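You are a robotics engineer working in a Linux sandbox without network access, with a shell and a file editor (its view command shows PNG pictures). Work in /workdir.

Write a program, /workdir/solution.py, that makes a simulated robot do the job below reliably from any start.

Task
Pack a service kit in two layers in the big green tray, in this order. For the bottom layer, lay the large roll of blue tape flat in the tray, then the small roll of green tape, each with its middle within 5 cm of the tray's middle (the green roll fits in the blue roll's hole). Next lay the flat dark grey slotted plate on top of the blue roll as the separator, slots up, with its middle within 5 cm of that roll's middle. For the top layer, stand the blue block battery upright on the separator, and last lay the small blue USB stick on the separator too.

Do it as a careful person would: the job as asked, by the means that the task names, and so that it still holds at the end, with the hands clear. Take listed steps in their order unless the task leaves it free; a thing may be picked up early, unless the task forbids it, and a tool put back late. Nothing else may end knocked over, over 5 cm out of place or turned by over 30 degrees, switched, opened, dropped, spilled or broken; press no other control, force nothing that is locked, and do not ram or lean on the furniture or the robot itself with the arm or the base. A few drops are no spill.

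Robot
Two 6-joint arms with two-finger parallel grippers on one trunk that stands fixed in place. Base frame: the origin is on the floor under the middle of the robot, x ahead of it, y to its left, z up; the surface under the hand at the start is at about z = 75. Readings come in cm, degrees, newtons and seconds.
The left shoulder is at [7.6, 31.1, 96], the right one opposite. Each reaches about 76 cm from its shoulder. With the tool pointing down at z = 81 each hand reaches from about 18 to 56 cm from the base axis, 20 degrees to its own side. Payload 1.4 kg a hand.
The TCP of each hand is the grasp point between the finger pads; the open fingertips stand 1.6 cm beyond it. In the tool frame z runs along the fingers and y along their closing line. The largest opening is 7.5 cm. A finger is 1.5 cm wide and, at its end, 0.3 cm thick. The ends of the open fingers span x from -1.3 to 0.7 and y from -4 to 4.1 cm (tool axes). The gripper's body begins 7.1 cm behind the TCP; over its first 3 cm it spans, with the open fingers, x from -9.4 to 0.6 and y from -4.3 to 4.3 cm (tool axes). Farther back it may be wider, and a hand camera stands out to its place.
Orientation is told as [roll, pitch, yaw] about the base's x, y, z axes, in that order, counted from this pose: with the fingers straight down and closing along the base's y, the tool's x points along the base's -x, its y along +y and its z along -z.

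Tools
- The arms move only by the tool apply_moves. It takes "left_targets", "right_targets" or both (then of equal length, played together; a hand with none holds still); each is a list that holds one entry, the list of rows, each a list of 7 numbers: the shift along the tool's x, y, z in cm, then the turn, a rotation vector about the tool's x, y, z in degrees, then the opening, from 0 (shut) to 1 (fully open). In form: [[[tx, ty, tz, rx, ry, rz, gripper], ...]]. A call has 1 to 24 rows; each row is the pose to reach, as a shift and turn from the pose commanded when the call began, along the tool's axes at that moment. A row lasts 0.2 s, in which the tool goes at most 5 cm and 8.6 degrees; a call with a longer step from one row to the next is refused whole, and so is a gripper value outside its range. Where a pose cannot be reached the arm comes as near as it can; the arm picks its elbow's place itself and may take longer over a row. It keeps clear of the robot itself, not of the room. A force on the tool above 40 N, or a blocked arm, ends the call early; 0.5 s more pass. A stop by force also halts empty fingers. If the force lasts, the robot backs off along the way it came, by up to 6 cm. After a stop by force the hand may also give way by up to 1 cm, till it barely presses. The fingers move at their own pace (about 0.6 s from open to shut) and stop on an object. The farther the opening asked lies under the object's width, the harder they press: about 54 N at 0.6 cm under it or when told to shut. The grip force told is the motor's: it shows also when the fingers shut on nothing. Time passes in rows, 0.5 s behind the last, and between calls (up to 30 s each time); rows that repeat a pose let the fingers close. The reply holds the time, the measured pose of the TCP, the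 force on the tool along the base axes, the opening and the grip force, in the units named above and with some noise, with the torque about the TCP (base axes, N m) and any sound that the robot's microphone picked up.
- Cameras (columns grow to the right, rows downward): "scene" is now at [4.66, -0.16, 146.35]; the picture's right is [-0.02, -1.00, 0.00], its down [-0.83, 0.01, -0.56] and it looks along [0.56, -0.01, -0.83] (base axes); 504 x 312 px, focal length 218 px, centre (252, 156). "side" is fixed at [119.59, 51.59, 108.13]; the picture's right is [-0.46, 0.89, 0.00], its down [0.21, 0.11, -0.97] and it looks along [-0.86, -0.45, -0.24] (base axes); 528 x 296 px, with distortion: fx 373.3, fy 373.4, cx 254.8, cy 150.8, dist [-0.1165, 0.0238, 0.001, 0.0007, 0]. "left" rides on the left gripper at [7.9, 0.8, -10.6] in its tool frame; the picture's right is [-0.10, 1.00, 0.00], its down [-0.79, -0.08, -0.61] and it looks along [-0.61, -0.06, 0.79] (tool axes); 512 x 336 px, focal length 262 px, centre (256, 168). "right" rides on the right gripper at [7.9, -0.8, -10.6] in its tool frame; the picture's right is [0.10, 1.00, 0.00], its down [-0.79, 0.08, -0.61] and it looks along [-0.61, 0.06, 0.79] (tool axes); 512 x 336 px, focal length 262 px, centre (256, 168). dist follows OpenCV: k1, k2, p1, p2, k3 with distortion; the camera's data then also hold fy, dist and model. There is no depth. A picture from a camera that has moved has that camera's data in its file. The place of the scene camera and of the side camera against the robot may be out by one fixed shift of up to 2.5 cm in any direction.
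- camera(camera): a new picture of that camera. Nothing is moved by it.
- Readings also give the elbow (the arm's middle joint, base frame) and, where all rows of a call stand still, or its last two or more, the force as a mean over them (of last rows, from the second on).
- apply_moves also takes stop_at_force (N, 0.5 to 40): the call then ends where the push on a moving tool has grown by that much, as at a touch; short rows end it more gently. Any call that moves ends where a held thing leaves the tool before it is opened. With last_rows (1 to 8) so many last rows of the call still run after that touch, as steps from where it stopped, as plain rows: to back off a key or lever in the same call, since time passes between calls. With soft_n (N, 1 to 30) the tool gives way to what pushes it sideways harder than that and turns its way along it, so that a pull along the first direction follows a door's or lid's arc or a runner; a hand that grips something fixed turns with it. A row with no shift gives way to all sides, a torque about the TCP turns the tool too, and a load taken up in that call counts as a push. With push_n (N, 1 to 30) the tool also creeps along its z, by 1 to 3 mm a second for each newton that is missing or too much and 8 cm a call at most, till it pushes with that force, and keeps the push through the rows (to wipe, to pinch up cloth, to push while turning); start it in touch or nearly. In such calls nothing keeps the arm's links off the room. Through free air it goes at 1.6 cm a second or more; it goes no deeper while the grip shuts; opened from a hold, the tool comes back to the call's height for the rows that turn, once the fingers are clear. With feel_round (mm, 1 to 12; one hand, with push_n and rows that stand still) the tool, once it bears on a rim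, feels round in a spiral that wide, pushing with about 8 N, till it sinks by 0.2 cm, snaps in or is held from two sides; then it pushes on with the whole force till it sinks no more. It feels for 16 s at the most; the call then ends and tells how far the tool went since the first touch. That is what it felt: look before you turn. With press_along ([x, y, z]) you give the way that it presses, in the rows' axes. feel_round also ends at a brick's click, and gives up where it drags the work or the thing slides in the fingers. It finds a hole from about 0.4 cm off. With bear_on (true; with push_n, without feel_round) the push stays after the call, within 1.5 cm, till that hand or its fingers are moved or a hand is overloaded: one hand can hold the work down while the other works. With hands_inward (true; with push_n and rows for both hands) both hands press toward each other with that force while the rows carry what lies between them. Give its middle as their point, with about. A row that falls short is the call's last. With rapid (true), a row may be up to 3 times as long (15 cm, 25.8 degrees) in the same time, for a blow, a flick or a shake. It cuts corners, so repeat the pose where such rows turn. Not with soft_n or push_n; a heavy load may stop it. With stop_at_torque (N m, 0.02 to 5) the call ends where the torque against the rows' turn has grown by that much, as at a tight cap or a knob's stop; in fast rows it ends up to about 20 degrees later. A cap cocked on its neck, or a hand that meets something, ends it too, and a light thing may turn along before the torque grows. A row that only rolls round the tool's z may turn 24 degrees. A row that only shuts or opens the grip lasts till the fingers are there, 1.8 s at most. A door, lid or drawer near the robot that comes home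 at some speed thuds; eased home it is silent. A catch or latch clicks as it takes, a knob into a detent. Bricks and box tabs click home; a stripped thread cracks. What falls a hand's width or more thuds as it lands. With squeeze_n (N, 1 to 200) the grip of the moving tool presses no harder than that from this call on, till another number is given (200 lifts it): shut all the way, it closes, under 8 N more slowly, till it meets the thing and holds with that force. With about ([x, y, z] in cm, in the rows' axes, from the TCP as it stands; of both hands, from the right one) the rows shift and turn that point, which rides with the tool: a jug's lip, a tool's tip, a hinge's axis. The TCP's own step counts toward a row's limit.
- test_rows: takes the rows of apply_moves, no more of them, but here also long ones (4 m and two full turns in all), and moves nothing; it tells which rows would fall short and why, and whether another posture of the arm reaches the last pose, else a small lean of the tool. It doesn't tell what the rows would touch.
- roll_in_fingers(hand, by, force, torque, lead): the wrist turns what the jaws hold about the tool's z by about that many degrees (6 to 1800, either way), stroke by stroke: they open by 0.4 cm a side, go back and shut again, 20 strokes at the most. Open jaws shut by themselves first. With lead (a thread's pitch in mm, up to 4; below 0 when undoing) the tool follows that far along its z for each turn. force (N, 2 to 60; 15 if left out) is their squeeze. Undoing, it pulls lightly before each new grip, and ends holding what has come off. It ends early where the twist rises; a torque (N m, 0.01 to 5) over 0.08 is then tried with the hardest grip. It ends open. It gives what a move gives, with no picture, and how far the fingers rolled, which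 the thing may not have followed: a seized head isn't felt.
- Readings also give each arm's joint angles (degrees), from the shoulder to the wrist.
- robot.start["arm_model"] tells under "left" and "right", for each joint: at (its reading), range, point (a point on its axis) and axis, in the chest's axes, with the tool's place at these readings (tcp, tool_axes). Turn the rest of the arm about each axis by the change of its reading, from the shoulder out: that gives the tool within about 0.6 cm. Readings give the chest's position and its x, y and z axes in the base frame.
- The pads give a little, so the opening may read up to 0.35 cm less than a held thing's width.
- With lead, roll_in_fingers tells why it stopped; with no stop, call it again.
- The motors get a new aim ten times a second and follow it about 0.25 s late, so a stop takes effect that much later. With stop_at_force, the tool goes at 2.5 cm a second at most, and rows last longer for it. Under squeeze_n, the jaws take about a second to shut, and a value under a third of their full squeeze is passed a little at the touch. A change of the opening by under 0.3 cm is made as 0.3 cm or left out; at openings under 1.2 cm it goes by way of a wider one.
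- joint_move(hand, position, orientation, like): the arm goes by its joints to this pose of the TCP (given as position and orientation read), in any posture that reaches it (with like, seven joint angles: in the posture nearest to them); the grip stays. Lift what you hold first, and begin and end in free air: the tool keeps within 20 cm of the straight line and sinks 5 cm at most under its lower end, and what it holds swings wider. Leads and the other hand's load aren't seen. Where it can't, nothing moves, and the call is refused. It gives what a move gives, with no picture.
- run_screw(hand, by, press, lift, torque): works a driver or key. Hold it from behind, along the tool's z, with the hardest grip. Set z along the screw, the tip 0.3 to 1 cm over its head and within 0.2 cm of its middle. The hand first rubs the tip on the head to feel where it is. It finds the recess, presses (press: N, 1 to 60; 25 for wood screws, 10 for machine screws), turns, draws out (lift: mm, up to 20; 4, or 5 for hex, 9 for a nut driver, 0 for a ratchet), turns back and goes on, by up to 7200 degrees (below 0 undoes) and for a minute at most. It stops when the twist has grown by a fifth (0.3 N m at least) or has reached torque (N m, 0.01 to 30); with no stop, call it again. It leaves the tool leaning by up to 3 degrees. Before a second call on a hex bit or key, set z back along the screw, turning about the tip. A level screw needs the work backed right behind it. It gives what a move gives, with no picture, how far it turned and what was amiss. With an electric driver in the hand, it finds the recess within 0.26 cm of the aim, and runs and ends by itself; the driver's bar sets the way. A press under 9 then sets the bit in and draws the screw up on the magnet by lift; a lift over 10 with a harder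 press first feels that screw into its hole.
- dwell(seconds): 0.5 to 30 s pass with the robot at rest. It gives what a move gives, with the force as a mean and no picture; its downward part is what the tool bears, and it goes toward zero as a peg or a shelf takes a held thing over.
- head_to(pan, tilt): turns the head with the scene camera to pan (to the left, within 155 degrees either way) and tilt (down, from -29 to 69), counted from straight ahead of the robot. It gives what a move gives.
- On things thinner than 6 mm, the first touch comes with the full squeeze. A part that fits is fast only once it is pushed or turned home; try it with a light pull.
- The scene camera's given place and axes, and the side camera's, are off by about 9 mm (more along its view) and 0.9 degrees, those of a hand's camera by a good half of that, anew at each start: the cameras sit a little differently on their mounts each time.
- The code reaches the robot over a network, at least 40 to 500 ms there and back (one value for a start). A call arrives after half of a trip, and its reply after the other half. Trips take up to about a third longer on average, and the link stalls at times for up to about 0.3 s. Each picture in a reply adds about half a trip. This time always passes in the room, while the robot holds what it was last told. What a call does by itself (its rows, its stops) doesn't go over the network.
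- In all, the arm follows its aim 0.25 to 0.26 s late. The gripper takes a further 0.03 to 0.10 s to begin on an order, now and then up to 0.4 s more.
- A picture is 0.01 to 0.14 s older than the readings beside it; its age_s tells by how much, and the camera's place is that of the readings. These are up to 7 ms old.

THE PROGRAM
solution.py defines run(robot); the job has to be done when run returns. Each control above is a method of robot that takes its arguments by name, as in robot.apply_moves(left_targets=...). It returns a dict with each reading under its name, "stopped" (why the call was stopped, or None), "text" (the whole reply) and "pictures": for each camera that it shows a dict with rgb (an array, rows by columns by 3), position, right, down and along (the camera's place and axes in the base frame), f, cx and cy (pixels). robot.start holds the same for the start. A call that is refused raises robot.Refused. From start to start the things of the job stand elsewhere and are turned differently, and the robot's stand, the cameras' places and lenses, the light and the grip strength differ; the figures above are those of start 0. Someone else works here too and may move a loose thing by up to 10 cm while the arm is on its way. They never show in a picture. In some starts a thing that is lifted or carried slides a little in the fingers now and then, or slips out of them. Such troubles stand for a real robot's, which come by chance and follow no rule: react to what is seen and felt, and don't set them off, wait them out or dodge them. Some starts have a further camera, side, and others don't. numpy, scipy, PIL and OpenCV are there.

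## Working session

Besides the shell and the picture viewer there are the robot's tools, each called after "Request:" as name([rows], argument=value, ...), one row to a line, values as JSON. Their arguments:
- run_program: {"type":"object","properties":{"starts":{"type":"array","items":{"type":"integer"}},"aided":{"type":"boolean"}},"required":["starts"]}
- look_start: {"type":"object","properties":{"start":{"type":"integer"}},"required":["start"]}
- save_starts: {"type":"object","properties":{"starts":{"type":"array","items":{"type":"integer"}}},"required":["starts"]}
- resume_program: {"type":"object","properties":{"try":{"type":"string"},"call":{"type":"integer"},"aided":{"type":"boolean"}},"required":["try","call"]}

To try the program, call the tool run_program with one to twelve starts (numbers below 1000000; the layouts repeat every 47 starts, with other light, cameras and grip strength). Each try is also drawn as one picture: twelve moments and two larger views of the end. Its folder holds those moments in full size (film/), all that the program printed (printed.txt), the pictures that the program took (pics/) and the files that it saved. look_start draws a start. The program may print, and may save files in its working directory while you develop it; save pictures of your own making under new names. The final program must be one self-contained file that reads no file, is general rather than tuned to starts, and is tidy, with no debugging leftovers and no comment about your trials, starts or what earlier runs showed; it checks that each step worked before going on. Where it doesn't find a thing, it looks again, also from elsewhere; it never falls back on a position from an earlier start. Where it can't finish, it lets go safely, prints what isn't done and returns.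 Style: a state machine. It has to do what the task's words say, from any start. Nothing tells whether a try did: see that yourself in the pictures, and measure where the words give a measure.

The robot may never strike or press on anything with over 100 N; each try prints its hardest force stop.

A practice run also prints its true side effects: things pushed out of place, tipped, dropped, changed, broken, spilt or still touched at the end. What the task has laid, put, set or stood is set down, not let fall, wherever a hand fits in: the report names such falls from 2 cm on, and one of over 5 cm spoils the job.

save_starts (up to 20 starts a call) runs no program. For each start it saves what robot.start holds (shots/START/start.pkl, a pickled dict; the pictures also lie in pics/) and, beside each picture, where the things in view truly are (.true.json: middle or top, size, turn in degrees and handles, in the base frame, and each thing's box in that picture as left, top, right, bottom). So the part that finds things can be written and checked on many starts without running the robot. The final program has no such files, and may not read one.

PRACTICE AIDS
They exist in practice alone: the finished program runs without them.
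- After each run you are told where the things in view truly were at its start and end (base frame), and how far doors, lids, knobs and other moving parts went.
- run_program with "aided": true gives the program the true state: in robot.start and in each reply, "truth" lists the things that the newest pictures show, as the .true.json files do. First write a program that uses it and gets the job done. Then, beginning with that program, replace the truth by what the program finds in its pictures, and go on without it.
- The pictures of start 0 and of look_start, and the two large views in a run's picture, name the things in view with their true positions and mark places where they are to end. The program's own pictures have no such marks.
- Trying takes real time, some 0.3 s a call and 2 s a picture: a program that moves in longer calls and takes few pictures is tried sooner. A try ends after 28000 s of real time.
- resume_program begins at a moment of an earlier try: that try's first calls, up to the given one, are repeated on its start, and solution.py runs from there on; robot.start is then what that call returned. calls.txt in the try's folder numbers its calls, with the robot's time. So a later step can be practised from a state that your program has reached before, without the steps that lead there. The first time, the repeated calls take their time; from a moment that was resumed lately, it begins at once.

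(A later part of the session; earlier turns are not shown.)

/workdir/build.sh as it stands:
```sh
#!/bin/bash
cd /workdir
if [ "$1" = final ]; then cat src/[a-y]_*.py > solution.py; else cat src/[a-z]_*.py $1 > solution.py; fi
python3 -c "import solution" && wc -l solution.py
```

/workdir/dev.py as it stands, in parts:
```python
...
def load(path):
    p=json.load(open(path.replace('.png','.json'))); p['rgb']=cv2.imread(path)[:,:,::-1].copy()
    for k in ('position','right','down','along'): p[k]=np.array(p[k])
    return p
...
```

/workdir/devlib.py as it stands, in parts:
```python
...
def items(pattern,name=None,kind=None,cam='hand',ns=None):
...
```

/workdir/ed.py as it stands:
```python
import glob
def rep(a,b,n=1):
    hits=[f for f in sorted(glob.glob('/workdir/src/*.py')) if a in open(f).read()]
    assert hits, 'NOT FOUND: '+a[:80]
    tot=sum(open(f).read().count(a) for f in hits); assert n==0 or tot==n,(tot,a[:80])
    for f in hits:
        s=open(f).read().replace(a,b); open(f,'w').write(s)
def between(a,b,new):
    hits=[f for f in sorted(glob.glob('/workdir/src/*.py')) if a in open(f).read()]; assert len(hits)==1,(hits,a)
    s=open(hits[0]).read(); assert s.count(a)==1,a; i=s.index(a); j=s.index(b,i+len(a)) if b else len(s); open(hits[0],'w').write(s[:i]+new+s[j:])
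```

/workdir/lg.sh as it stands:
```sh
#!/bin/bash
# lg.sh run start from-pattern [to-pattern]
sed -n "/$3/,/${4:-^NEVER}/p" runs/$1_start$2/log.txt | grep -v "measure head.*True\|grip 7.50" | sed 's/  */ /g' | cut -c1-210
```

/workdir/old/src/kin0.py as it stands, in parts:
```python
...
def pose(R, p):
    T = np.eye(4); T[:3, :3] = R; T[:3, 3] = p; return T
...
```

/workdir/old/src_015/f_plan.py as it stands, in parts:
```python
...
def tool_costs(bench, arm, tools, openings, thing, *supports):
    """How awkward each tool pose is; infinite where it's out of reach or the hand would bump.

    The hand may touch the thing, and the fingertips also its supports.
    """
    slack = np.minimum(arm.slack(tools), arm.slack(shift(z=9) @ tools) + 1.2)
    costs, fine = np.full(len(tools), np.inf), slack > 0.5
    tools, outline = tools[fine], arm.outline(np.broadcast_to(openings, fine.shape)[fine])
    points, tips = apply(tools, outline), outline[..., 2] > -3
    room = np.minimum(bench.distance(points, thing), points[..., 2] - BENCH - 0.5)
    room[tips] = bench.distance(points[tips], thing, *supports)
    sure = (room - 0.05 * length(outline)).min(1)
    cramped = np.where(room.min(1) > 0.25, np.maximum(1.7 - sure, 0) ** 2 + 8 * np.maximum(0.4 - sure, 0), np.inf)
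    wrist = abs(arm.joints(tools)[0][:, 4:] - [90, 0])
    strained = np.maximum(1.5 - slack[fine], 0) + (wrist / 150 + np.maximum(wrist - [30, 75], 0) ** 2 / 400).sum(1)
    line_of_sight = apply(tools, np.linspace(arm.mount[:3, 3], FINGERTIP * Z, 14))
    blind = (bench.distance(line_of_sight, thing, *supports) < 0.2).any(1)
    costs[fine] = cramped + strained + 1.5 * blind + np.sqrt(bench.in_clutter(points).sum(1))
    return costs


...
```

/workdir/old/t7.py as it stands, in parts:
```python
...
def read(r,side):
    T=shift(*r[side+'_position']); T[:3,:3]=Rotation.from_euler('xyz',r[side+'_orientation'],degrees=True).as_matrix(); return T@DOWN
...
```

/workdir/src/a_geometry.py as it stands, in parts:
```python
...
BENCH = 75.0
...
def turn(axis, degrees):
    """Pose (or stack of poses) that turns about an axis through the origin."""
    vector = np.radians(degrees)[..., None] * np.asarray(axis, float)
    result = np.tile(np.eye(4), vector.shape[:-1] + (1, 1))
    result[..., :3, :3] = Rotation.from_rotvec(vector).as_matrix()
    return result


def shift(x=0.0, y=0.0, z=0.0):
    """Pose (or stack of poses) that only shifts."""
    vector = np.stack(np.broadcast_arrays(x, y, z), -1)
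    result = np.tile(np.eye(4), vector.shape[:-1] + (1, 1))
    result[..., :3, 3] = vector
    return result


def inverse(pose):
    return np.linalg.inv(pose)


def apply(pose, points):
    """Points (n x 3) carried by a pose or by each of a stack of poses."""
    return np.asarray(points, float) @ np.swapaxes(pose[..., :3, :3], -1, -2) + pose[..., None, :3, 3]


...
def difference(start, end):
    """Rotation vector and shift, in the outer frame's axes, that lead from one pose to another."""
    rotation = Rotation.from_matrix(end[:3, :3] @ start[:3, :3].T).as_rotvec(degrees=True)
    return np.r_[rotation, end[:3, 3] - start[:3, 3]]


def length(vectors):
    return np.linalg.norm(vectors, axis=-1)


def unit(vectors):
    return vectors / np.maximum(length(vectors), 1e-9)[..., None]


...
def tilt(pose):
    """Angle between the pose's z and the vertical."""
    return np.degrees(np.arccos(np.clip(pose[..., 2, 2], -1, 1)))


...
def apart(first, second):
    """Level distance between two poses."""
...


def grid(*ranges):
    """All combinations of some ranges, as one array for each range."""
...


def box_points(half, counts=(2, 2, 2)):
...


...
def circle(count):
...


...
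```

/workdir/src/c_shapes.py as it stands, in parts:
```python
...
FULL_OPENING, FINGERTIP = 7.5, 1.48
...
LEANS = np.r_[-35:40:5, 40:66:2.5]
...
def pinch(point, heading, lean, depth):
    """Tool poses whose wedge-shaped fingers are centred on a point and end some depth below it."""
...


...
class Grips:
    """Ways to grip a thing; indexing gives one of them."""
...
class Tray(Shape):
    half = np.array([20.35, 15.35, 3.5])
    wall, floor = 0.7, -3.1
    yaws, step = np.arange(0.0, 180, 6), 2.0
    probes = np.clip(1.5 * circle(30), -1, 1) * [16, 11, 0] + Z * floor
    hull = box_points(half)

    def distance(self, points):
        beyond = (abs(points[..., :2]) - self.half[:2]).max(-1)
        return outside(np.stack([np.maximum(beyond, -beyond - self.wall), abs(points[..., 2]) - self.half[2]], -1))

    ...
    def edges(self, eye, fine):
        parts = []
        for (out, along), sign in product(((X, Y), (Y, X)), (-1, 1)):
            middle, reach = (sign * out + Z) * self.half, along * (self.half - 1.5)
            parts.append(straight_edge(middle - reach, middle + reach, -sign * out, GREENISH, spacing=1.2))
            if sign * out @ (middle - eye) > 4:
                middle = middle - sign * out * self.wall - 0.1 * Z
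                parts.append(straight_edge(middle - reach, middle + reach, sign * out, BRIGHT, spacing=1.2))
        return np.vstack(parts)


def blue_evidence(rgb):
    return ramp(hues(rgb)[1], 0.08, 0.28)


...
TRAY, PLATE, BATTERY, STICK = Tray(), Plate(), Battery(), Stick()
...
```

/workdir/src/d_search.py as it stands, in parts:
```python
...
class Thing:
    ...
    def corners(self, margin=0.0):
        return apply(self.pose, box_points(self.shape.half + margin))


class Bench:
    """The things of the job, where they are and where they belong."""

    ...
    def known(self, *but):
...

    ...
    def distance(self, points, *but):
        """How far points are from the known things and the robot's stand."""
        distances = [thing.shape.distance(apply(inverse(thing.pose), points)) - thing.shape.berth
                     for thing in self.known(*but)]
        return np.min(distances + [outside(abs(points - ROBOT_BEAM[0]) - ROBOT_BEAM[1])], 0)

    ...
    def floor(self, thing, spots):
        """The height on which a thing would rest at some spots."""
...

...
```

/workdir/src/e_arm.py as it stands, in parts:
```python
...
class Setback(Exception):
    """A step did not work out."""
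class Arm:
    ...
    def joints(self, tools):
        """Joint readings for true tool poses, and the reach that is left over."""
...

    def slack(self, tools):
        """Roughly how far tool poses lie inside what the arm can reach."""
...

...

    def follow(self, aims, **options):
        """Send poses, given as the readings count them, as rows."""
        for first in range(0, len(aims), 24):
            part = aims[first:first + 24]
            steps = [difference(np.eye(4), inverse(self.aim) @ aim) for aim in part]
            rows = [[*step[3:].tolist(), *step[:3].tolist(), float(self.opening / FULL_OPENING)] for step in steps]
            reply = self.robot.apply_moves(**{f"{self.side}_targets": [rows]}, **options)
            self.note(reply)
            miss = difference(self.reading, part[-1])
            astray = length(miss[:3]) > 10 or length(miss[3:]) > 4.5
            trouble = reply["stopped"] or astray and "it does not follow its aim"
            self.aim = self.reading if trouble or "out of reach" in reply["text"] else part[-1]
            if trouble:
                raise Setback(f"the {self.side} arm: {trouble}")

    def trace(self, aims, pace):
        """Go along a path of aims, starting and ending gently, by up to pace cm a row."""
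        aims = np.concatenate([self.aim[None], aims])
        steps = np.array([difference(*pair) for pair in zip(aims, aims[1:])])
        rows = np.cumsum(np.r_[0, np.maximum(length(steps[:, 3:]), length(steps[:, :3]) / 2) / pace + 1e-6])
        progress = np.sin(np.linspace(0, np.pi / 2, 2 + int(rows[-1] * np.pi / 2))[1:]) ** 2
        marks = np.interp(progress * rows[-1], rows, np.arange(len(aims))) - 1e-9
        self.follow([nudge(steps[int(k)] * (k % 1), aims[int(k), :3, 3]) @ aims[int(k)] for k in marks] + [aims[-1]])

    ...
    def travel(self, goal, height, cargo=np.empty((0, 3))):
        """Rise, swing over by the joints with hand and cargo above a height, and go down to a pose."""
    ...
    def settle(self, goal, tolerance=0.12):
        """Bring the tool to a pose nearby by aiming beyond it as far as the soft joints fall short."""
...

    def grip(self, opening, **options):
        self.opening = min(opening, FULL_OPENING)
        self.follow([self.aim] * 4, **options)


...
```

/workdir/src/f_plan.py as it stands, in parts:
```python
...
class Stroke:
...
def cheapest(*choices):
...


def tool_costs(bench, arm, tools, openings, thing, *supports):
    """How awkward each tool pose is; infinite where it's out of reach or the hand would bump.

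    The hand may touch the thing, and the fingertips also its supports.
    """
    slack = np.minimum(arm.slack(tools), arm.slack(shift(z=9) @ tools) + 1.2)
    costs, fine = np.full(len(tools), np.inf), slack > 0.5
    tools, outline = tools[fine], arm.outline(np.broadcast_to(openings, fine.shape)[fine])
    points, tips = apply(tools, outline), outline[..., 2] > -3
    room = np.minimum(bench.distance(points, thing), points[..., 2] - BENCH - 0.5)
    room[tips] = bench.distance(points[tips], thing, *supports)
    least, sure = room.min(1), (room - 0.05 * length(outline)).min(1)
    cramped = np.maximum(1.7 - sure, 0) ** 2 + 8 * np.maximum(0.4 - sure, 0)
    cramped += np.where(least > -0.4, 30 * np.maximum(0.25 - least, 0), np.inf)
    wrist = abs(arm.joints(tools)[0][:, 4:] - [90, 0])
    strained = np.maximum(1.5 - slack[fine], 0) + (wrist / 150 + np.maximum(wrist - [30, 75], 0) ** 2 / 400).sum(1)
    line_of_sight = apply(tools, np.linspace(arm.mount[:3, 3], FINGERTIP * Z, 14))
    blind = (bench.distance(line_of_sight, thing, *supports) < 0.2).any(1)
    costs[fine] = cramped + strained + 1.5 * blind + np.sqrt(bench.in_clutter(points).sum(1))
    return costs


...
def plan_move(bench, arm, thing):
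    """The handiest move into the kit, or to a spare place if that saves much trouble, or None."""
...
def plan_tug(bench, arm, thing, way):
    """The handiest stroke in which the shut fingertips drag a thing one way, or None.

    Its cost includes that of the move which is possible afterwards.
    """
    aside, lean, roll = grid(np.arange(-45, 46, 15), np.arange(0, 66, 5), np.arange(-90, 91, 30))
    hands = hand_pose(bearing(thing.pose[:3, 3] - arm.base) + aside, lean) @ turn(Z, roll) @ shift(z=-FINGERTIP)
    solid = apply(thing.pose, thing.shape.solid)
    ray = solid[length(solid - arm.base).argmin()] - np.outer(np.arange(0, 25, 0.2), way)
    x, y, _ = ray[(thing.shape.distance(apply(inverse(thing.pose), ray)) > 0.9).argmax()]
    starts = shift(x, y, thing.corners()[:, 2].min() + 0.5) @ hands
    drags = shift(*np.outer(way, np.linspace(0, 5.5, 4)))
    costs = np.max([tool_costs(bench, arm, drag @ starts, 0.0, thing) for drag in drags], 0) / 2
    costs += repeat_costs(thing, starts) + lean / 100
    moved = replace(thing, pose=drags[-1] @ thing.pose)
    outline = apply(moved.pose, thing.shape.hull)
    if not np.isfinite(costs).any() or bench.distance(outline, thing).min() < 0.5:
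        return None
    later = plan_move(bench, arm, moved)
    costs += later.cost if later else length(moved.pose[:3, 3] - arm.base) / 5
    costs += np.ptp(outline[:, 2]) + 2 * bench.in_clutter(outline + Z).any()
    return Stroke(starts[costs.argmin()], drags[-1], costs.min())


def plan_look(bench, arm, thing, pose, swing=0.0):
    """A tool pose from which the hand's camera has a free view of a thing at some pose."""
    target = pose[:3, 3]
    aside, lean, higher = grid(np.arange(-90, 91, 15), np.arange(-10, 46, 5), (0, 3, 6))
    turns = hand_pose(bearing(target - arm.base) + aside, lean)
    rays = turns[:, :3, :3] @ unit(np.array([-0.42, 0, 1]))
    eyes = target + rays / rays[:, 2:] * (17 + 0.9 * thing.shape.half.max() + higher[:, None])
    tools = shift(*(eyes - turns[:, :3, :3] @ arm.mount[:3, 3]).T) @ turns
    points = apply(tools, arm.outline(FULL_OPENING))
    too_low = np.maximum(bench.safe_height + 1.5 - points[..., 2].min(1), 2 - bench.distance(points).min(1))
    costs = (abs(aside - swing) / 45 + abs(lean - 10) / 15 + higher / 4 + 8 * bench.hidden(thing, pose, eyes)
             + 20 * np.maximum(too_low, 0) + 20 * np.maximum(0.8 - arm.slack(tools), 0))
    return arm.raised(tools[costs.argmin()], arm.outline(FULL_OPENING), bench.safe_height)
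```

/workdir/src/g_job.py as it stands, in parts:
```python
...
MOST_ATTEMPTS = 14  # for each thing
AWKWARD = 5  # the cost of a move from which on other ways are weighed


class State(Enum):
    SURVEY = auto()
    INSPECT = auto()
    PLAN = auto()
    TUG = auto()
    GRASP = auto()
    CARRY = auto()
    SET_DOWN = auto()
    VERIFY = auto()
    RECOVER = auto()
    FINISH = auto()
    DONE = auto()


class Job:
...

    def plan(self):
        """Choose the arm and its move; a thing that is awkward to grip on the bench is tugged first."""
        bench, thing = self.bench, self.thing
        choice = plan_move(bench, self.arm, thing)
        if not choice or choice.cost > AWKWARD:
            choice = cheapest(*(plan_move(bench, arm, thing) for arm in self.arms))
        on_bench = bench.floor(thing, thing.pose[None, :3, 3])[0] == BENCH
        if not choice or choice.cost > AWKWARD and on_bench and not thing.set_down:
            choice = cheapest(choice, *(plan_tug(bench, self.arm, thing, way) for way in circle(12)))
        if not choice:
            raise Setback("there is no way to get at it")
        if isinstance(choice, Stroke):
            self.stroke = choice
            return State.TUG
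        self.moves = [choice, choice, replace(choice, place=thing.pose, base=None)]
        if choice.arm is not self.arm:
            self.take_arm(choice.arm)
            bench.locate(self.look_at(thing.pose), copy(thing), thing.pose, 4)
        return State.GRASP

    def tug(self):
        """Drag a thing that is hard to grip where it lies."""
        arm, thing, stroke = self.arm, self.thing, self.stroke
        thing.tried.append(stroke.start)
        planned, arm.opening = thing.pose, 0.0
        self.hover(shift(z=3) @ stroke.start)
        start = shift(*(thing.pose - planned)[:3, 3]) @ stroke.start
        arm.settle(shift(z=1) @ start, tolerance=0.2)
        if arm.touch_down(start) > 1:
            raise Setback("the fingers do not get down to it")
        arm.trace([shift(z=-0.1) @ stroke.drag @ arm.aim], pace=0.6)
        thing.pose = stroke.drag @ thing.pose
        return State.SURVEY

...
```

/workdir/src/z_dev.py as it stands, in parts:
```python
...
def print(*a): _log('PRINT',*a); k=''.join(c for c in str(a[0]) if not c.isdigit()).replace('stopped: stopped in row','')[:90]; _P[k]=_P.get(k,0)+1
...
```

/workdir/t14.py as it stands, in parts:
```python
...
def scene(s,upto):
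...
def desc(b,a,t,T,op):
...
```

```bash
cd /workdir && python3 - <<'E'
from ed import *
between("    least, sure = room.min(1)","    wrist = abs(",'''    sure = (room - 0.05 * length(outline)).min(1)
    cramped = np.where(room.min(1) > 0.25, np.maximum(1.7 - sure, 0) ** 2 + 8 * np.maximum(0.4 - sure, 0), np.inf)
''')
rep('''spacing=1.2))
        return np.vstack(parts)
''','''spacing=1.2))
        return np.vstack(parts)

    def grips(self, pose):
        """By one of its walls."""
        side, along, facing, lean = grid((0, 90, 180, 270), np.linspace(-0.8, 0.8, 7), (-90, 90), LEANS[::2])
        rim = (turn(Z, side) @ shift(1, along, 1))[:, :3, 3] * (self.half - (X + Y) * self.wall / 2)
        tools = pinch(rim.T, side + facing, lean, 2.0)
        return Grips(tools, tools, self.wall, 5.0, 2.0, abs(lean - 15) / 20)
''')
rep('''def plan_look(''','''def plan_room(bench, arm, thing):
    """The handiest stroke that slides the tray 3 cm away from a thing beside it, or None."""
    tray = bench.tray.pose
    away = 3 * unit((tray - thing.pose)[:3, 3] * [1, 1, 0])
    grips = TRAY.grips(tray)
    starts, drag = tray @ grips.approach, shift(*away)
    costs = grips.cost + tool_costs(bench, arm, starts, grips.opening, None)
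    costs += abs(np.cross((starts - tray)[:, :3, 3], away)[:, 2]) / 12
    costs[arm.slack(drag @ starts) < 1] = np.inf
    return Stroke(starts[costs.argmin()], drag, costs.min()) if np.isfinite(costs).any() else None


def plan_look(''')
rep('''    TUG = auto()
''','''    MAKE_ROOM = auto()
    TUG = auto()
''')
rep('''AWKWARD = 5  # the cost of a move from which on other ways are weighed
''','''AWKWARD = 5  # the cost of a move from which on other ways are weighed
CRAMPED = 11  # and from which on the tray has to give way
''')
between("    def plan(self):","        self.moves = [choice, choice",'''    def plan(self):
        """Choose the arm and its move; a thing that is awkward to grip on the bench is freed first."""
        bench, thing = self.bench, self.thing
        choice = plan_move(bench, self.arm, thing)
        if not choice or choice.cost > AWKWARD:
            choice = cheapest(*(plan_move(bench, arm, thing) for arm in self.arms))
        on_bench = bench.floor(thing, thing.pose[None, :3, 3])[0] == BENCH
        if not choice or choice.cost > AWKWARD and on_bench and not thing.set_down:
            choice = cheapest(choice, *(plan_tug(bench, self.arm, thing, way) for way in circle(12)))
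        by_tray = on_bench and bench.tray.distance(thing.corners()).min() < 6
        if (not choice or choice.cost > CRAMPED) and by_tray and not bench.tray.tried:
            self.stroke = plan_room(bench, self.arm, thing)
            if self.stroke:
                return State.MAKE_ROOM
        if not choice:
            raise Setback("there is no way to get at it")
        if isinstance(choice, Stroke):
            self.stroke = choice
            return State.TUG
''')
rep('''    def tug(self):
''','''    def make_room(self):
        """Take the tray by its wall and slide it a little. This is done once at most."""
        arm, stroke = self.arm, self.stroke
        arm.opening = 5.0
        arm.travel(shift(z=3) @ stroke.start, self.bench.safe_height)
        arm.settle(stroke.start, tolerance=0.25)
        self.bench.tray.tried.append(stroke.start)
        try:
            arm.grip(0)
            arm.trace([stroke.drag @ arm.aim], pace=0.4)
        finally:
            arm.grip(5.0)
        return State.SURVEY

    def tug(self):
''')
rep('''        distances = [thing.shape.distance(apply(inverse(thing.pose), points)) - thing.shape.berth
                     for thing in self.known(*but)]
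''','''        distances = [thing.distance(points) - thing.shape.berth for thing in self.known(*but)]
''')
rep('''        return apply(self.pose, box_points(self.shape.half + margin))
''','''        return apply(self.pose, box_points(self.shape.half + margin))

    def distance(self, points):
        return self.shape.distance(apply(inverse(self.pose), points))
''')
rep("ray[(thing.shape.distance(apply(inverse(thing.pose), ray)) > 0.9).argmax()]","ray[(thing.distance(ray) > 0.9).argmax()]")
E
./build.sh; cat > t25.py <<'E'
import sys
src=open('t14.py').read().split("if __name__")[0]; exec(src)
for s,k in ((23,4),(19,4),(6,3),(33,3),(4,4),(16,4)):
    j,b,t,a=scene(s,k); r=plan_room(b,a,t); print(s,r.cost,(inverse(b.tray.pose)@r.start)[:3,3],r.drag[:3,3],a.joints(r.start)[0],180-tilt(r.start))
    for o in b.known():
        if o.packed or o is b.tray: o.pose=r.drag@o.pose
    m=plan_move(b,a,t); g=cheapest(*(plan_tug(b,a,t,w) for w in circle(12)))
    print('  then',m and (m.cost,desc(b,a,t,t.pose@m.grip.approach,m.grip.opening)),g and (g.cost,g.drag[:2,3],desc(b,a,t,g.start,0.)))
E
python3 t25.py
```

```text
1684 solution.py
23 3.0658955711375273 [-10.49 -15.     3.11] [-2.35  1.87  0.  ] [ 59.73  54.79  65.39  28.65  73.2  -25.55] 35.0
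  then (np.float64(9.57266135527843), 'lean 45 q[40. 92.  2.] room 1.3 clut 6') (np.float64(9.069332152381813), array([-2.75, -4.76]), 'lean 50 q[40. 75. 17.] room 1.1 clut 0')
19 4.612145968106533 [  5.16 -15.     3.11] [-1.54  2.57  0.  ] [ 28.31  62.26  50.63  39.01 111.78  34.8 ] 35.0
  then (np.float64(10.318114314667243), 'lean 48 q[ 36. 100.   9.] room 2.6 clut 9') (np.float64(7.915141760298113), array([-4.76,  2.75]), 'lean 45 q[36. 85. 85.] room 4.3 clut 4')
6 3.3090393805104115 [10.98 15.    3.14] [-2.11  2.13  0.  ] [ 24.51  57.64  55.92  55.48  67.39 -63.29] 24.99999999999997
  then (np.float64(1.6007658486755474), 'lean 15 q[59. 92.  6.] room 1.2 clut 0') (np.float64(6.4096335538958815), array([-0. , -5.5]), 'lean 5 q[46. 88. 72.] room 1.5 clut 0')
33 2.3839352459083583 [20.    7.54  3.11] [-1.43  2.64  0.  ] [19.03 44.64 79.53 41.61 94.84 18.43] 15.0
  then (np.float64(1.3593174727576827), 'lean 20 q[ 72.  77. -40.] room 2.5 clut 0') (np.float64(6.060462660271556), array([-5.5,  0. ]), 'lean 15 q[57. 90. -1.] room 2.5 clut 0')
4 4.4576893822472226 [20.   -7.83  3.11] [-2.19  2.05  0.  ] [ 60.79  54.28  66.51  27.07  75.32 -21.97] 34.99999999999997
  then None (np.float64(7.39248045471814), array([-5.5,  0. ]), 'lean 55 q[ 30.  77. -69.] room 2.9 clut 0')
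16 3.147423793929981 [ 15.83 -15.     3.11] [-2.3   1.93  0.  ] [ 23.74  54.22  66.69  26.65 103.89  20.68] 35.0
  then (np.float64(4.489152144865874), 'lean 40 q[ 43. 109.  24.] room 1.0 clut 0') (np.float64(3.9486251127417895), array([-4.76, -2.75]), 'lean 45 q[39. 77. 16.] room 2.6 clut 0')
```

Request:
run_program(starts=[70,117,258,305,98,145], aided=true)

```text
start 70: the program ran to its end; ended at 566 s after 288 calls; force stops 0; side effects: none; picture: runs/017_start70/film.png
truly, at the start (base frame, cm): masking tape middle [56.6, 38.5, 76.2], turned 90.0 degrees; pass crate top [47.0, 10.0, 75.4], turned -90.0 degrees; insulating tape middle [41.7, 49.9, 75.9], turned -111.0 degrees; memory tray middle [43.8, -27.5, 75.5], turned 94.0 degrees; block battery middle [54.6, -16.6, 77.4], turned -146.0 degrees; usb stick middle [68.1, -6.8, 75.4], turned 150.0 degrees; pass tray middle [47.0, 10.0, 78.5], turned -90.0 degrees
truly, at the end (base frame, cm): masking tape middle [45.7, 8.1, 76.6], turned 47.0 degrees; pass crate top [46.8, 10.1, 75.4], turned -90.0 degrees; insulating tape middle [45.9, 8.5, 76.3], turned -156.0 degrees; memory tray middle [46.0, 7.5, 78.4], turned 31.0 degrees; block battery middle [47.8, 10.8, 81.3], turned -150.0 degrees; usb stick middle [69.9, -4.2, 75.4], turned 161.0 degrees; pass tray middle [46.8, 10.1, 78.5], turned -90.0 degrees
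1x green roll, grasp: it is no longer where it was | 13x USB stick, plan: there is no way to get at it | 1x Not done: the USB stick is not packed.

start 117: the program ran to its end; ended at 440 s after 252 calls; force stops 0; side effects: none; picture: runs/017_start117/film.png
truly, at the start (base frame, cm): masking tape middle [56.6, 38.5, 76.2], turned 90.0 degrees; pass crate top [47.0, 10.0, 75.4], turned -90.0 degrees; insulating tape middle [41.7, 49.9, 75.9], turned -111.0 degrees; memory tray middle [43.8, -27.5, 75.5], turned 94.0 degrees; block battery middle [54.6, -16.6, 77.4], turned -146.0 degrees; usb stick middle [68.1, -6.8, 75.4], turned 150.0 degrees; pass tray middle [47.0, 10.0, 78.5], turned -90.0 degrees
truly, at the end (base frame, cm): masking tape middle [44.6, 8.2, 76.6], turned 60.0 degrees; pass crate top [46.4, 10.0, 75.4], turned -91.0 degrees; insulating tape middle [44.7, 8.6, 76.3], turned -172.0 degrees; memory tray middle [44.9, 8.0, 78.4], turned -152.0 degrees; block battery middle [45.6, 10.5, 81.3], turned -151.0 degrees; usb stick middle [46.8, 3.3, 79.4], turned -151.0 degrees; pass tray middle [46.4, 10.0, 78.5], turned -91.0 degrees
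1x blue roll, grasp: it is no longer where it was

start 258: the program ran to its end; ended at 391 s after 250 calls; force stops 0; side effects: none; picture: runs/017_start258/film.png
truly, at the start (base frame, cm): masking tape middle [56.6, 38.5, 76.2], turned 90.0 degrees; pass crate top [47.0, 10.0, 75.4], turned -90.0 degrees; insulating tape middle [41.7, 49.9, 75.9], turned -111.0 degrees; memory tray middle [43.8, -27.5, 75.5], turned 94.0 degrees; block battery middle [54.6, -16.6, 77.4], turned -146.0 degrees; usb stick middle [68.1, -6.8, 75.4], turned 150.0 degrees; pass tray middle [47.0, 10.0, 78.5], turned -90.0 degrees
truly, at the end (base frame, cm): masking tape middle [44.3, 8.6, 76.6], turned 44.0 degrees; pass crate top [45.7, 10.4, 75.4], turned -91.0 degrees; insulating tape middle [44.4, 9.0, 76.3], turned -174.0 degrees; memory tray middle [44.6, 8.1, 78.4], turned 30.0 degrees; block battery middle [45.0, 10.6, 81.3], turned -149.0 degrees; usb stick middle [40.8, 9.6, 79.4], turned -104.0 degrees; pass tray middle [45.7, 10.4, 78.5], turned -91.0 degrees

start 305: the program ran to its end; ended at 606 s after 324 calls; force stops 0; side effects: none; picture: runs/017_start305/film.png
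truly, at the start (base frame, cm): masking tape middle [56.6, 38.5, 76.2], turned 90.0 degrees; pass crate top [47.0, 10.0, 75.4], turned -90.0 degrees; insulating tape middle [41.7, 49.9, 75.9], turned -111.0 degrees; memory tray middle [43.8, -27.5, 75.5], turned 94.0 degrees; block battery middle [54.6, -16.6, 77.4], turned -146.0 degrees; usb stick middle [68.1, -6.8, 75.4], turned 150.0 degrees; pass tray middle [47.0, 10.0, 78.5], turned -90.0 degrees
truly, at the end (base frame, cm): masking tape middle [45.4, 8.0, 76.6], turned 45.0 degrees; pass crate top [46.7, 10.1, 75.4], turned -90.0 degrees; insulating tape middle [45.4, 8.4, 76.3], turned -139.0 degrees; memory tray middle [45.5, 7.4, 78.4], turned -150.0 degrees; block battery middle [46.0, 10.0, 81.3], turned -148.0 degrees; usb stick middle [47.5, 2.5, 79.4], turned -147.0 degrees; pass tray middle [46.7, 10.1, 78.5], turned -90.0 degrees
1x green roll, carry: the left arm: stopped in row  (left hand): the held thing left the tool | 2x slotted plate, carry: the right arm: stopped in row  (right hand): the held thing left the

start 98: the program ran to its end; ended at 451 s after 269 calls; force stops 0; side effects: none; picture: runs/017_start98/film.png
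truly, at the start (base frame, cm): masking tape middle [60.9, 39.4, 76.2], turned 88.0 degrees; pass crate top [51.0, 12.0, 75.4], turned 177.0 degrees; insulating tape middle [44.9, 48.3, 75.9], turned 2.0 degrees; memory tray middle [43.7, -30.5, 75.5], turned 163.0 degrees; block battery middle [63.8, -9.7, 77.4], turned -35.0 degrees; usb stick middle [74.5, -9.9, 75.4], turned 97.0 degrees; pass tray middle [51.0, 12.0, 78.5], turned 177.0 degrees; bench brush middle [60.0, -33.0, 76.7], turned -90.0 degrees
truly, at the end (base frame, cm): masking tape middle [48.8, 10.3, 76.6], turned 24.0 degrees; pass crate top [51.0, 12.0, 75.4], turned 177.0 degrees; insulating tape middle [48.4, 10.1, 76.3], turned -41.0 degrees; memory tray middle [49.5, 9.4, 78.4], turned -112.0 degrees; block battery middle [52.1, 11.0, 81.3], turned -23.0 degrees; usb stick middle [47.6, 7.3, 79.4], turned 150.0 degrees; bench brush middle [60.0, -33.0, 76.7], turned -90.0 degrees; lot book middle [60.5, -47.0, 75.3], turned -90.0 degrees
truly, parts that move: parts scale tare button slides from 0 (shut) to 2 (open) mm: -0 at the start, -0 to -0 on the way, -0 at the end
1x green roll, grasp: it is no longer where it was

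start 145: the program ran to its end; ended at 472 s after 313 calls; force stops 0; side effects: none; picture: runs/017_start145/film.png
truly, at the start (base frame, cm): masking tape middle [60.9, 39.4, 76.2], turned 88.0 degrees; pass crate top [51.0, 12.0, 75.4], turned 178.0 degrees; insulating tape middle [44.9, 48.3, 75.9], turned 2.0 degrees; memory tray middle [43.7, -30.4, 75.5], turned 163.0 degrees; block battery middle [63.8, -9.7, 77.4], turned -34.0 degrees; usb stick middle [74.5, -9.9, 75.4], turned 98.0 degrees; pass tray middle [51.0, 12.0, 78.5], turned 178.0 degrees
truly, at the end (base frame, cm): masking tape middle [48.8, 10.7, 76.6], turned 59.0 degrees; pass crate top [51.0, 12.0, 75.4], turned 177.0 degrees; insulating tape middle [48.3, 10.5, 76.3], turned -43.0 degrees; memory tray middle [48.8, 10.4, 78.4], turned -122.0 degrees; block battery middle [51.1, 10.7, 81.3], turned -33.0 degrees; usb stick middle [47.4, 9.2, 79.4], turned 125.0 degrees; bench brush middle [60.0, -33.0, 76.7], turned -90.0 degrees; lot book middle [60.5, -47.0, 75.3], turned -90.0 degrees
truly, parts that move: parts scale tare button slides from 0 (shut) to 2 (open) mm: -0 at the start, -0 to -0 on the way, -0 at the end
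1x green roll, grasp: it is no longer where it was | 1x battery, set_down: the right hand is held up
```

```bash
cd /workdir && for s in 70 117 258; do echo; ./lg.sh 017 $s "PLAN USB" "CARRY" | grep -v "INSPECT\|RECOVER\|SURVEY" | head -22; done; cat > calls.py <<'E'
import pickle,numpy as np,sys
np.set_printoptions(precision=1,suppress=True,linewidth=200)
rec=pickle.load(open(f'runs/{sys.argv[1]}_start{sys.argv[2]}/rec.pkl','rb')); s=sys.argv[5]
for n in range(int(sys.argv[3]),int(sys.argv[4])):
    c=rec[n]; r=c[2]
    if s+'_position' in r: print(n,c[0][:5],[(len(v[0]),np.round(v[0][-1][:3],1).tolist()) for k,v in c[1].items() if 'targets' in k],r[s+'_position'],r[s+'_orientation'],r[s+'_wrist_force'],r[s+'_grip_width'],[(t['centre'],t['yaw'],t.get('tilt')) for t in r.get('truth') or [] if t['name']==sys.argv[6]])
E
n=$(grep MAKE_ROOM runs/017_start70/log.txt | tr -d '[' | cut -d']' -f1); python3 calls.py 017 70 $n $((n+12)) right 'pass tray'
```

```text
[193] PLAN USB stick
[193] tug cost 3.31 [32.25 19.96 81.61] [-2.36 1.85 0. ] lean 35.00 [ 58.29 54.38 65.92 30.75 71.5 -26.16]
[193] MAKE_ROOM USB stick
[196] settle [0.05 0.14 0.3 ]
[197] grip 0.00 0.39
[199] grip 5.00 5.04
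[207] measure hand USB stick True 1.00/1.0/0.90/0 [68.17 -6.82 75.45] yaw 151 tilt 0 ERR [ 0.07 -0.02 0.05] yaw 1 truetilt 0
[207] PLAN USB stick
[207] PRINT USB stick, plan: there is no way to get at it
[212] measure hand USB stick True 1.00/1.0/0.93/0 [68.09 -6.83 75.45] yaw 151 tilt 0 ERR [-0.01 -0.03 0.05] yaw 1 truetilt 0
[212] PLAN USB stick
[212] PRINT USB stick, plan: there is no way to get at it
[217] measure hand USB stick True 1.00/1.0/0.90/0 [68.08 -6.85 75.45] yaw 151 tilt 0 ERR [-0.02 -0.05 0.05] yaw 1 truetilt 0
[217] PLAN USB stick
[217] PRINT USB stick, plan: there is no way to get at it
[222] measure hand USB stick True 1.00/1.0/0.93/0 [68.11 -6.87 75.45] yaw 152 tilt 0 ERR [ 0.01 -0.07 0.05] yaw 2 truetilt 0
[222] PLAN USB stick
[222] PRINT USB stick, plan: there is no way to get at it
[227] measure hand USB stick True 1.00/1.0/0.94/0 [68.16 -6.88 75.45] yaw 150 tilt 0 ERR [ 0.06 -0.08 0.05] yaw 0 truetilt 0
[227] PLAN USB stick
[227] PRINT USB stick, plan: there is no way to get at it
[232] measure hand USB stick True 1.00/1.0/0.96/0 [68.18 -6.87 75.45] yaw 150 tilt 0 ERR [ 0.08 -0.07 0.05] yaw 0 truetilt 0

[194] PLAN USB stick
[194] tug cost 2.98 [31.92 20.38 81.61] [-2.36 1.85 0. ] lean 35.00 [ 59.03 54.26 66.13 29.81 72.25 -24.56]
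[194] MAKE_ROOM USB stick
[197] settle [-0.19 -0.09 -0.05]
[198] grip 0.00 0.40
[200] grip 5.00 5.02
[208] measure hand USB stick True 1.00/1.0/0.89/0 [68.02 -6.99 75.45] yaw 152 tilt 0 ERR [-0.08 -0.19 0.05] yaw 2 truetilt 0
[208] PLAN USB stick
[208] plan right cost 14.42 lean 47.50 w 1.76 open 6.57 skew 24.00 q [ 23.38 80.74 31.79 24.77 109.12 20.62] [ 39.6 41.06 101.74 -8.48 96.9 8.32] place [-0.7 -5.25 0.95]
[208] GRASP USB stick
[212] confirm USB stick True none [68.02 -6.99 75.45] yaw 152 tilt 0 ERR [-0.08 -0.19 0.05] yaw 2 truetilt 0
[213] settle [0.12 0.06 0.22]
[216] settle [-0.09 0.01 0.28]
[223] touch [-0.09 -0.98 -0.47 0.12 0.01 0.07]
[224] grip 0.00 1.69
[224] CARRY USB stick

[191] PLAN USB stick
[191] tug cost 3.02 [32.01 20.14 81.61] [-2.37 1.84 0. ] lean 35.00 [ 58.81 53.95 66.69 29.66 72.08 -24.9 ]
[191] MAKE_ROOM USB stick
[196] settle [-0.02 -0.03 0.39]
[197] grip 0.00 0.39
[199] grip 5.00 5.03
[207] measure hand USB stick True 1.00/1.0/0.93/0 [68.07 -6.88 75.45] yaw 150 tilt 0 ERR [-0.03 -0.08 0.05] yaw 0 truetilt 0
[207] PLAN USB stick
[207] plan right cost 15.06 lean 47.50 w 1.76 open 6.57 skew 24.00 q [ 24.47 78.45 36.35 23.1 110.9 22.66] [ 41.94 40.21 102.19 -3.67 65.71 -22.2 ] place [ 2.99 -3.01 0.95]
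[207] GRASP USB stick
[211] confirm USB stick True none [68.07 -6.88 75.45] yaw 150 tilt 0 ERR [-0.03 -0.08 0.05] yaw 0 truetilt 0
[212] settle [-0.12 0.01 -0.01]
[214] settle [-0.13 -0.02 -0.09]
[218] touch [-0.1 0.02 -0.32 -0.02 -0.05 0.05]
[219] grip 0.00 1.68
[219] CARRY USB stick
194 apply [(21, [-8.5, 44.1, 12.6])] [32.46, 18.97, 88.04] [2.3, -34.0, 88.5] [-2.3, -1.7, 0.7] 4.97 [([47.0, 10.0, 78.5], -90.0, 0)]
195 apply [(4, [1.7, -0.1, 2.6])] [32.5, 19.19, 85.31] [1.9, -34.6, 88.7] [0.7, 0.5, 1.5] 4.97 [([47.0, 10.0, 78.5], -90.0, 0)]
196 apply [(8, [2.2, 0.0, 3.2])] [32.3, 19.04, 81.17] [2.8, -33.4, 88.3] [-1.6, -2.8, 0.3] 4.97 [([47.0, 10.0, 78.5], -90.0, 0)]
197 apply [(4, [0.0, 0.0, 0.0])] [32.23, 19.08, 81.16] [2.9, -33.4, 88.3] [-4.2, -6.4, 0.4] 0.39 [([47.0, 10.0, 78.5], -90.0, 0)]
198 apply [(13, [-1.5, 2.4, 1.1])] [31.85, 19.47, 81.22] [1.8, -32.2, 87.7] [1.9, -8.9, 0.9] 0.39 [([46.9, 10.2, 78.5], -91.0, 0)]
199 apply [(4, [-0.0, -0.0, -0.0])] [29.98, 20.85, 81.12] [2.4, -33.1, 88.5] [-1.9, -4.5, 0.7] 5.04 [([46.8, 10.2, 78.5], -91.0, 0)]
200 apply [(7, [-3.7, 0.2, -5.9])] [30.03, 20.42, 86.42] [2.5, -32.1, 88.4] [-0.5, -0.3, -2.0] 5.04 [([46.8, 10.1, 78.5], -90.0, 0)]
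201 apply [(24, [41.5, -5.3, -40.4])] [35.63, -36.01, 98.38] [3.3, -4.7, -5.1] [5.0, -0.3, 1.5] 5.04 [([46.8, 10.1, 78.5], -90.0, 0)]
202 apply [(9, [8.5, -6.3, -2.6])] [26.47, -41.72, 100.06] [0.8, 1.7, -26.0] [3.0, -1.3, 0.8] 5.04 [([46.8, 10.1, 78.5], -90.0, 0)]
204 apply [(20, [-18.8, 36.7, 9.8])] [59.1, -17.27, 90.92] [2.2, -28.9, 47.9] [-6.0, -0.8, -1.2] 5.04 [([46.8, 10.1, 78.5], -90.0, 0)]
```

```bash
cd /workdir && python3 - <<'E'
import pickle,glob,re,collections
C=collections.Counter(); ex={}
for d in sorted(glob.glob('runs/01[3-7]*')):
    rec=pickle.load(open(d+'/rec.pkl','rb'))
    for n,c in enumerate(rec):
        if c[0]=='apply_moves':
            if isinstance(c[2],str): C['REFUSED '+c[2][:100]]+=1; continue
            for l in c[2]['text'].split('\n'):
                if not re.match(r'(time|left_|right_|chest|head pan)',l):
                    k=re.sub(r'[\d.]+','#',l)[:330]; C[k]+=1; ex[k]=(d[5:],n,bool(c[2]['stopped']))
for k,v in C.most_common(): print(v,ex.get(k),k)
E
python3 calls.py 016 70 215 222 right 'pass tray'
```

```text
6226 ('017_start98', 268, False) right joints allow a turn about the tool's z of: [#, -#]
4008 ('017_start98', 99, False) left joints allow a turn about the tool's z of: [#, -#]
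162 ('014_start57', 408, False) stops so far: #, the hardest at # N
18 ('015_start53', 515, False) left joints allow a turn about the tool's z of: [#, #]
15 ('014_start54', 366, False) right joints allow a turn about the tool's z of: [#, #]
6 ('015_start53', 515, False) left hand out of reach, approached as far as the arm can: row # (row #: the arm would meet the robot's body; short by # cm and # degrees)
4 ('017_start305', 151, True) stopped in row # (right hand): the held thing left the tool; the commanded pose is now the measured one
3 ('015_start80', 103, True) heard: thud
3 ('017_start305', 54, True) stopped in row # (left hand): the held thing left the tool; the commanded pose is now the measured one
2 ('016_start70', 297, False) right hand out of reach, approached as far as the arm can: row # (row #: joint # at its end (# is at the shoulder); short by # cm and # degrees)
1 ('014_start57', 179, True) stopped in row # (right hand): the force on the tool passed its limit at # N (the readings are from after the stop); the commanded pose is now the measured one
215 apply [(10, [4.5, 7.3, 6.4])] [65.62, -5.12, 81.12] [-52.0, -26.3, 93.6] [-4.9, -3.3, 5.6] 0.0 [([47.0, 10.0, 78.5], -90.0, 0)]
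216 dwell [] [65.62, -5.12, 81.14] [-52.0, -26.3, 93.6] [-3.7, -0.6, 4.3] 0.0 [([47.0, 10.0, 78.5], -90.0, 0)]
218 apply [(7, [1.6, 3.2, 1.0])] [66.14, -4.91, 81.07] [-55.1, -25.9, 94.6] [-3.0, -2.9, 8.0] 0.0 [([47.0, 10.0, 78.5], -90.0, 0)]
219 apply [(6, [-2.6, -4.4, -3.1])] [64.84, -5.41, 81.24] [-48.2, -23.6, 92.1] [0.9, 0.1, -2.5] 0.0 [([47.0, 10.0, 78.5], -90.0, 0)]
220 apply [(6, [-2.4, -4.1, -3.6])] [64.23, -5.65, 85.85] [-45.5, -22.7, 91.1] [-1.1, -1.3, -1.2] 0.0 [([47.0, 10.0, 78.5], -90.0, 0)]
221 apply [(24, [27.2, 6.5, -45.7])] [28.33, -42.04, 100.97] [-0.7, 1.0, -22.1] [-1.3, 1.7, -2.2] 0.0 [([47.0, 10.0, 78.5], -90.0, 0)]
```

```bash
cd /workdir && python3 - <<'E'
from ed import *
between("            miss = difference(self.reading, part[-1])","\n    def trace(",'''            self.aim = self.reading if reply["stopped"] or "out of reach" in reply["text"] else part[-1]
            miss = difference(self.reading, part[-1])
            if reply["stopped"] or length(miss[:3]) > 10 or length(miss[3:]) > 4.5:
                raise Setback(reply["stopped"] or f"the {self.side} arm does not follow its aim")
''')
between("        try:\n            arm.grip(0)\n","        return State.SURVEY",'''        arm.grip(0)
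        try:
            arm.haul(stroke.drag[:3, 3])
        finally:
            arm.trace([arm.reading], pace=1.0)
            arm.grip(TRAY.opening)
''')
rep("arm.opening = 5.0","arm.opening = TRAY.opening")
rep("self.wall, 5.0, 2.0,","self.wall, self.opening, 2.0,")
rep("wall, floor = 0.7, -3.1","wall, floor, opening = 0.7, -3.1, 5.0")
rep('''    def grip(self, opening, **options):
        self.opening = min(opening, FULL_OPENING)
        self.follow([self.aim] * 4, **options)
''','''    def haul(self, way):
        """Lead the aim on bit by bit till the tool has gone some way against a drag."""
        start = self.reading
        for _ in range(20):
            self.follow([shift(*unit(way) * step) @ self.aim for step in (0.2, 0.4)])
            if apart(self.reading, start) > length(way) - 0.3:
                break

    def grip(self, opening):
        self.opening = min(opening, FULL_OPENING)
        self.follow([self.aim] * 4)
''')
rep("def follow(self, aims, **options):","def follow(self, aims):")
rep("[rows]}, **options)","[rows]})")
E
./build.sh; ./lg.sh 017 145 "PLAN battery" "VERIFY" | head -40;  ./lg.sh 017 305 "CARRY green" "PLAN battery" | grep -v "INSPECT\|settle\|green tray\|RECOVER\|SURVEY" | head -70
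```

```text
1691 solution.py
[150] PLAN battery
[150] plan right cost 3.26 lean 35.00 w 2.60 open 5.50 skew 12.00 q [ 17.16 67.29 47.23 31.24 74.39 -21.05] [41.19 61.09 50.77 31.32 81.85 -9.21] place [ 1.5 -1.75 2.9 ]
[150] GRASP battery
[154] confirm battery True 1.00/1.0/0.92/0 [63.89 -9.44 77.4 ] yaw -36 tilt 0 ERR [ 0.09 0.26 -0. ] yaw -2 truetilt 0
[156] settle [-0.01 0.08 0.14]
[157] settle [ 0.02 0.09 -0.18]
[158] grip 0.00 2.55
[158] CARRY battery
[161] SET_DOWN battery
[163] heldfit 0.97/0.6/0.84/0 d [ 0.16 0.01 -0.44 -0.11 -0.14 -0.16] [50.71 10.16 82.79] yaw -34 tilt 2 ERR [-0.19 0.66 0.29] yaw 0 truetilt 2
[163] measure hand slotted plate True 0.98/0.6/0.53/2 [48.72 10.98 78.4 ] yaw 57 tilt 0 ERR [-0.08 0.58 0. ] yaw 179 truetilt 0
[168] PRINT battery, set_down: the right hand is held up
[168] RECOVER battery
[169] CARRY battery
[172] SET_DOWN battery
[174] heldfit 0.92/0.6/0.81/0 d [ 0.1 -0.16 -0.13 0.02 0.02 -0.01] [50.86 11.01 83.54] yaw -33 tilt 1 ERR [ 0.06 0.51 -0.16] yaw -0 truetilt 0
[174] measure hand slotted plate True 0.97/0.4/0.49/0 [48.74 10.91 78.4 ] yaw 57 tilt 0 ERR [-0.06 0.51 0. ] yaw 179 truetilt 0
[179] settle [-0.05 -0.06 -0.19]
[181] heldfit 0.97/0.6/0.84/0 d [ 0.21 0.02 -0. -0. -0.01 -0.01] [51.09 11.25 82.7 ] yaw -33 tilt 0 ERR [-0.01 0.55 -0.1 ] yaw -0 truetilt 1
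[181] measure hand slotted plate True 0.98/0.4/0.47/0 [48.69 10.96 78.4 ] yaw 57 tilt 0 ERR [-0.11 0.56 0. ] yaw 179 truetilt 0
[186] settle [-0.12 -0.1 -0.3 ]
[189] touch [ 0.3 -0.39 -0.02 0.05 0.06 0.13]
[190] grip 4.15 4.14
[191] VERIFY battery
[53] CARRY green roll
[54] STOP stopped in row 8 (left hand): the held thing left the tool; the commanded pose is now the measured one [42.35, 46.92, 85.84] [26.15, -42.07, 99.87] 0.00 7.49
[54] PRINT green roll, carry: the left arm: stopped in row 8 (left hand): the held thing left the tool; the commanded pose is now the measured one
[61] measure hand green roll True 1.00/1.0/1.00/0 [42.87 46.17 75.95] yaw 0 tilt 0 ERR [ 0.07 -0.13 0.05] yaw 95 truetilt 0
[61] PLAN green roll
[61] plan left cost 0.06 lean 15.00 w 1.40 open 3.00 skew 0.00 q [-19.5 38.55 101.81 27.63 89.06 -5.76] [31.99 48.85 81.72 37.4 90.96 1.32] place [ 0. 0. -0.3]
[61] GRASP green roll
[65] confirm green roll True 1.00/1.0/0.94/0 [42.81 46.42 75.95] yaw -0 tilt 0 ERR [0.01 0.12 0.05] yaw 95 truetilt 0
[68] grip 0.00 1.44
[68] CARRY green roll
[71] SET_DOWN green roll
[73] heldfit 0.88/0.7/0.77/0 d [ 1.35 -1.06 0.1 -0.13 -0.05 0. ] [45.57 7.38 82.33] yaw -44 tilt 2 ERR [-0.13 -0.22 0.03] yaw 93 truetilt 3
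[73] measure hand blue roll True 1.00/0.6/0.62/1 [45.63 7.54 76.65] yaw -44 tilt 0 ERR [-0.07 -0.36 0.05] yaw -90 truetilt 0
[80] heldfit 0.93/0.7/0.72/0 d [ 0.29 0.12 -0. -0.04 0.01 0.02] [45.74 7.99 79.83] yaw -44 tilt 1 ERR [-0.06 -0.11 0.03] yaw 94 truetilt 1
[80] measure hand blue roll True 1.00/0.6/0.62/0 [45.76 7.67 76.65] yaw -45 tilt 0 ERR [ 0.06 -0.23 0.05] yaw -91 truetilt 0
[104] touch [-0.43 -0.26 -0.07 -0.05 0.04 -0.01]
[105] grip 2.15 2.13
[106] VERIFY green roll
[111] measure hand blue roll True 1.00/1.0/1.00/0 [45.73 7.62 76.65] yaw -45 tilt 0 ERR [ 0.03 -0.28 0.05] yaw -91 truetilt 0
[111] measure hand green roll True 1.00/1.0/1.00/1 [45.7 8.02 76.35] yaw -45 tilt 0 ERR [-0. -0.28 0.05] yaw 94 truetilt 0
[116] measure hand slotted plate True 1.00/0.8/0.79/1 [ 43.84 -27.44 75.5 ] yaw -86 tilt 0 ERR [ 0.04 0.06 -0. ] yaw 180 truetilt 0
[116] PLAN slotted plate
[116] plan right cost 4.67 lean 20.00 w 4.80 open 6.70 skew 0.00 q [ 6.59 39.51 101.6 41.71 109.74 93.01] [43.29 64.85 47.31 50.16 94.28 12.64] place [-0. 0. 1.75]
[116] GRASP slotted plate
[120] confirm slotted plate True 0.99/0.7/0.74/0 [ 43.69 -27.44 75.5 ] yaw -85 tilt 0 ERR [-0.11 0.06 0. ] yaw -179 truetilt 0
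[127] touch [-0.31 -0.15 0.01 0.07 -0.05 0.09]
[128] grip 0.00 4.79
[128] CARRY slotted plate
[130] STOP stopped in row 14 (right hand): the held thing left the tool; the commanded pose is now the measured one [26.44, 41.47, 100.16] [48.38, -6.85, 86.74] 7.49 0.00
[130] PRINT slotted plate, carry: the right arm: stopped in row 14 (right hand): the held thing left the tool; the commanded pose is now the measured one
[137] measure hand slotted plate True 0.94/0.9/0.82/0 [ 48.37 -13.12 81.1 ] yaw -29 tilt 26 ERR [-0.03 0.18 0.1 ] yaw 180 truetilt 26
[137] PLAN slotted plate
[137] plan right cost 8.32 lean 22.32 w 4.80 open 6.70 skew 0.00 q [12.99 37.07 95.34 29.35 79.59 51.35] [43.29 64.52 47.57 50.12 94.32 13.37] place [-0. 0. 1.75]
[137] GRASP slotted plate
[141] confirm slotted plate True 0.94/0.8/0.70/0 [ 48.48 -13.15 81.07] yaw -29 tilt 26 ERR [0.08 0.15 0.07] yaw 180 truetilt 26
[149] touch [ 0.37 -0.14 0.07 0.11 0.05 0.11]
[150] grip 0.00 4.79
[150] CARRY slotted plate
[151] STOP stopped in row 7 (right hand): the held thing left the tool; the commanded pose is now the measured one [26.43, 41.46, 100.16] [48.27, -13.84, 88.26] 7.49 0.00
[151] PRINT slotted plate, carry: the right arm: stopped in row 7 (right hand): the held thing left the tool; the commanded pose is now the measured one
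[158] measure hand slotted plate True 0.97/0.9/0.93/0 [ 47.99 -13.05 81.03] yaw -30 tilt 27 ERR [0.09 0.25 0.03] yaw 180 truetilt 26
[158] PLAN slotted plate
[158] tug cost 15.83 [ 37.15 -16.07 76.88] [ 2.75 -4.76 0. ] lean 0.00 [ 23.25 40.47 100.89 40.35 89.78 2.07]
[158] TUG slotted plate
[162] confirm slotted plate True 0.98/0.4/0.34/0 [ 47.82 -13.14 81.06] yaw -30 tilt 26 ERR [-0.08 0.16 0.06] yaw 180 truetilt 26
[177] touch [ 0.15 -1.35 -0.68 0.16 -0.14 0.49]
[185] measure hand slotted plate True 0.89/0.9/0.84/0 [ 51.21 -19. 79.46] yaw -54 tilt 18 ERR [0.01 0.2 0.06] yaw 180 truetilt 18
[185] PLAN slotted plate
[185] plan right cost 3.59 lean 19.61 w 4.80 open 6.70 skew 0.00 q [ 9.93 38.42 95.09 29.04 94.05 67.98] [43.28 64.46 47.64 50.1 94.27 13.35] place [-0. 0. 1.75]
[185] GRASP slotted plate
[189] confirm slotted plate True 0.99/0.8/0.72/0 [ 51.3 -19.16 79.46] yaw -54 tilt 18 ERR [0.1 0.04 0.06] yaw 180 truetilt 18
[195] touch [-0.25 0. -0.27 0.09 0.02 0.08]
[196] grip 0.00 4.79
[196] CARRY slotted plate
[199] SET_DOWN slotted plate
[201] heldfit 0.91/0.8/0.61/0 d [ 0.47 -0.99 -0.82 0.02 0.01 -0.04] [45.7 7.57 81.75] yaw 29 tilt 1 ERR [-0.1 0.37 0.35] yaw -179 truetilt 1
[208] heldfit 0.94/0.8/0.63/0 d [ 1.11 -0.12 1.05 0.03 0.02 -0.3 ] [45.67 7.6 79.02] yaw 31 tilt 1 ERR [0.07 0.4 0.42] yaw -180 truetilt 0
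[217] touch [ 0.64 -0.4 0.15 0.03 0.11 0.37]
[218] grip 6.39 6.37
[219] VERIFY slotted plate
[224] measure hand slotted plate True 0.97/1.0/0.94/1 [46.11 7.6 78.4 ] yaw 30 tilt 0 ERR [0.21 0.3 0. ] yaw -180 truetilt 0
[229] measure hand battery True 0.77/1.0/0.88/0 [ 54.75 -16.7 77.4 ] yaw -161 tilt 0 ERR [ 0.15 -0.1 -0. ] yaw -15 truetilt 0
[229] PLAN battery
```

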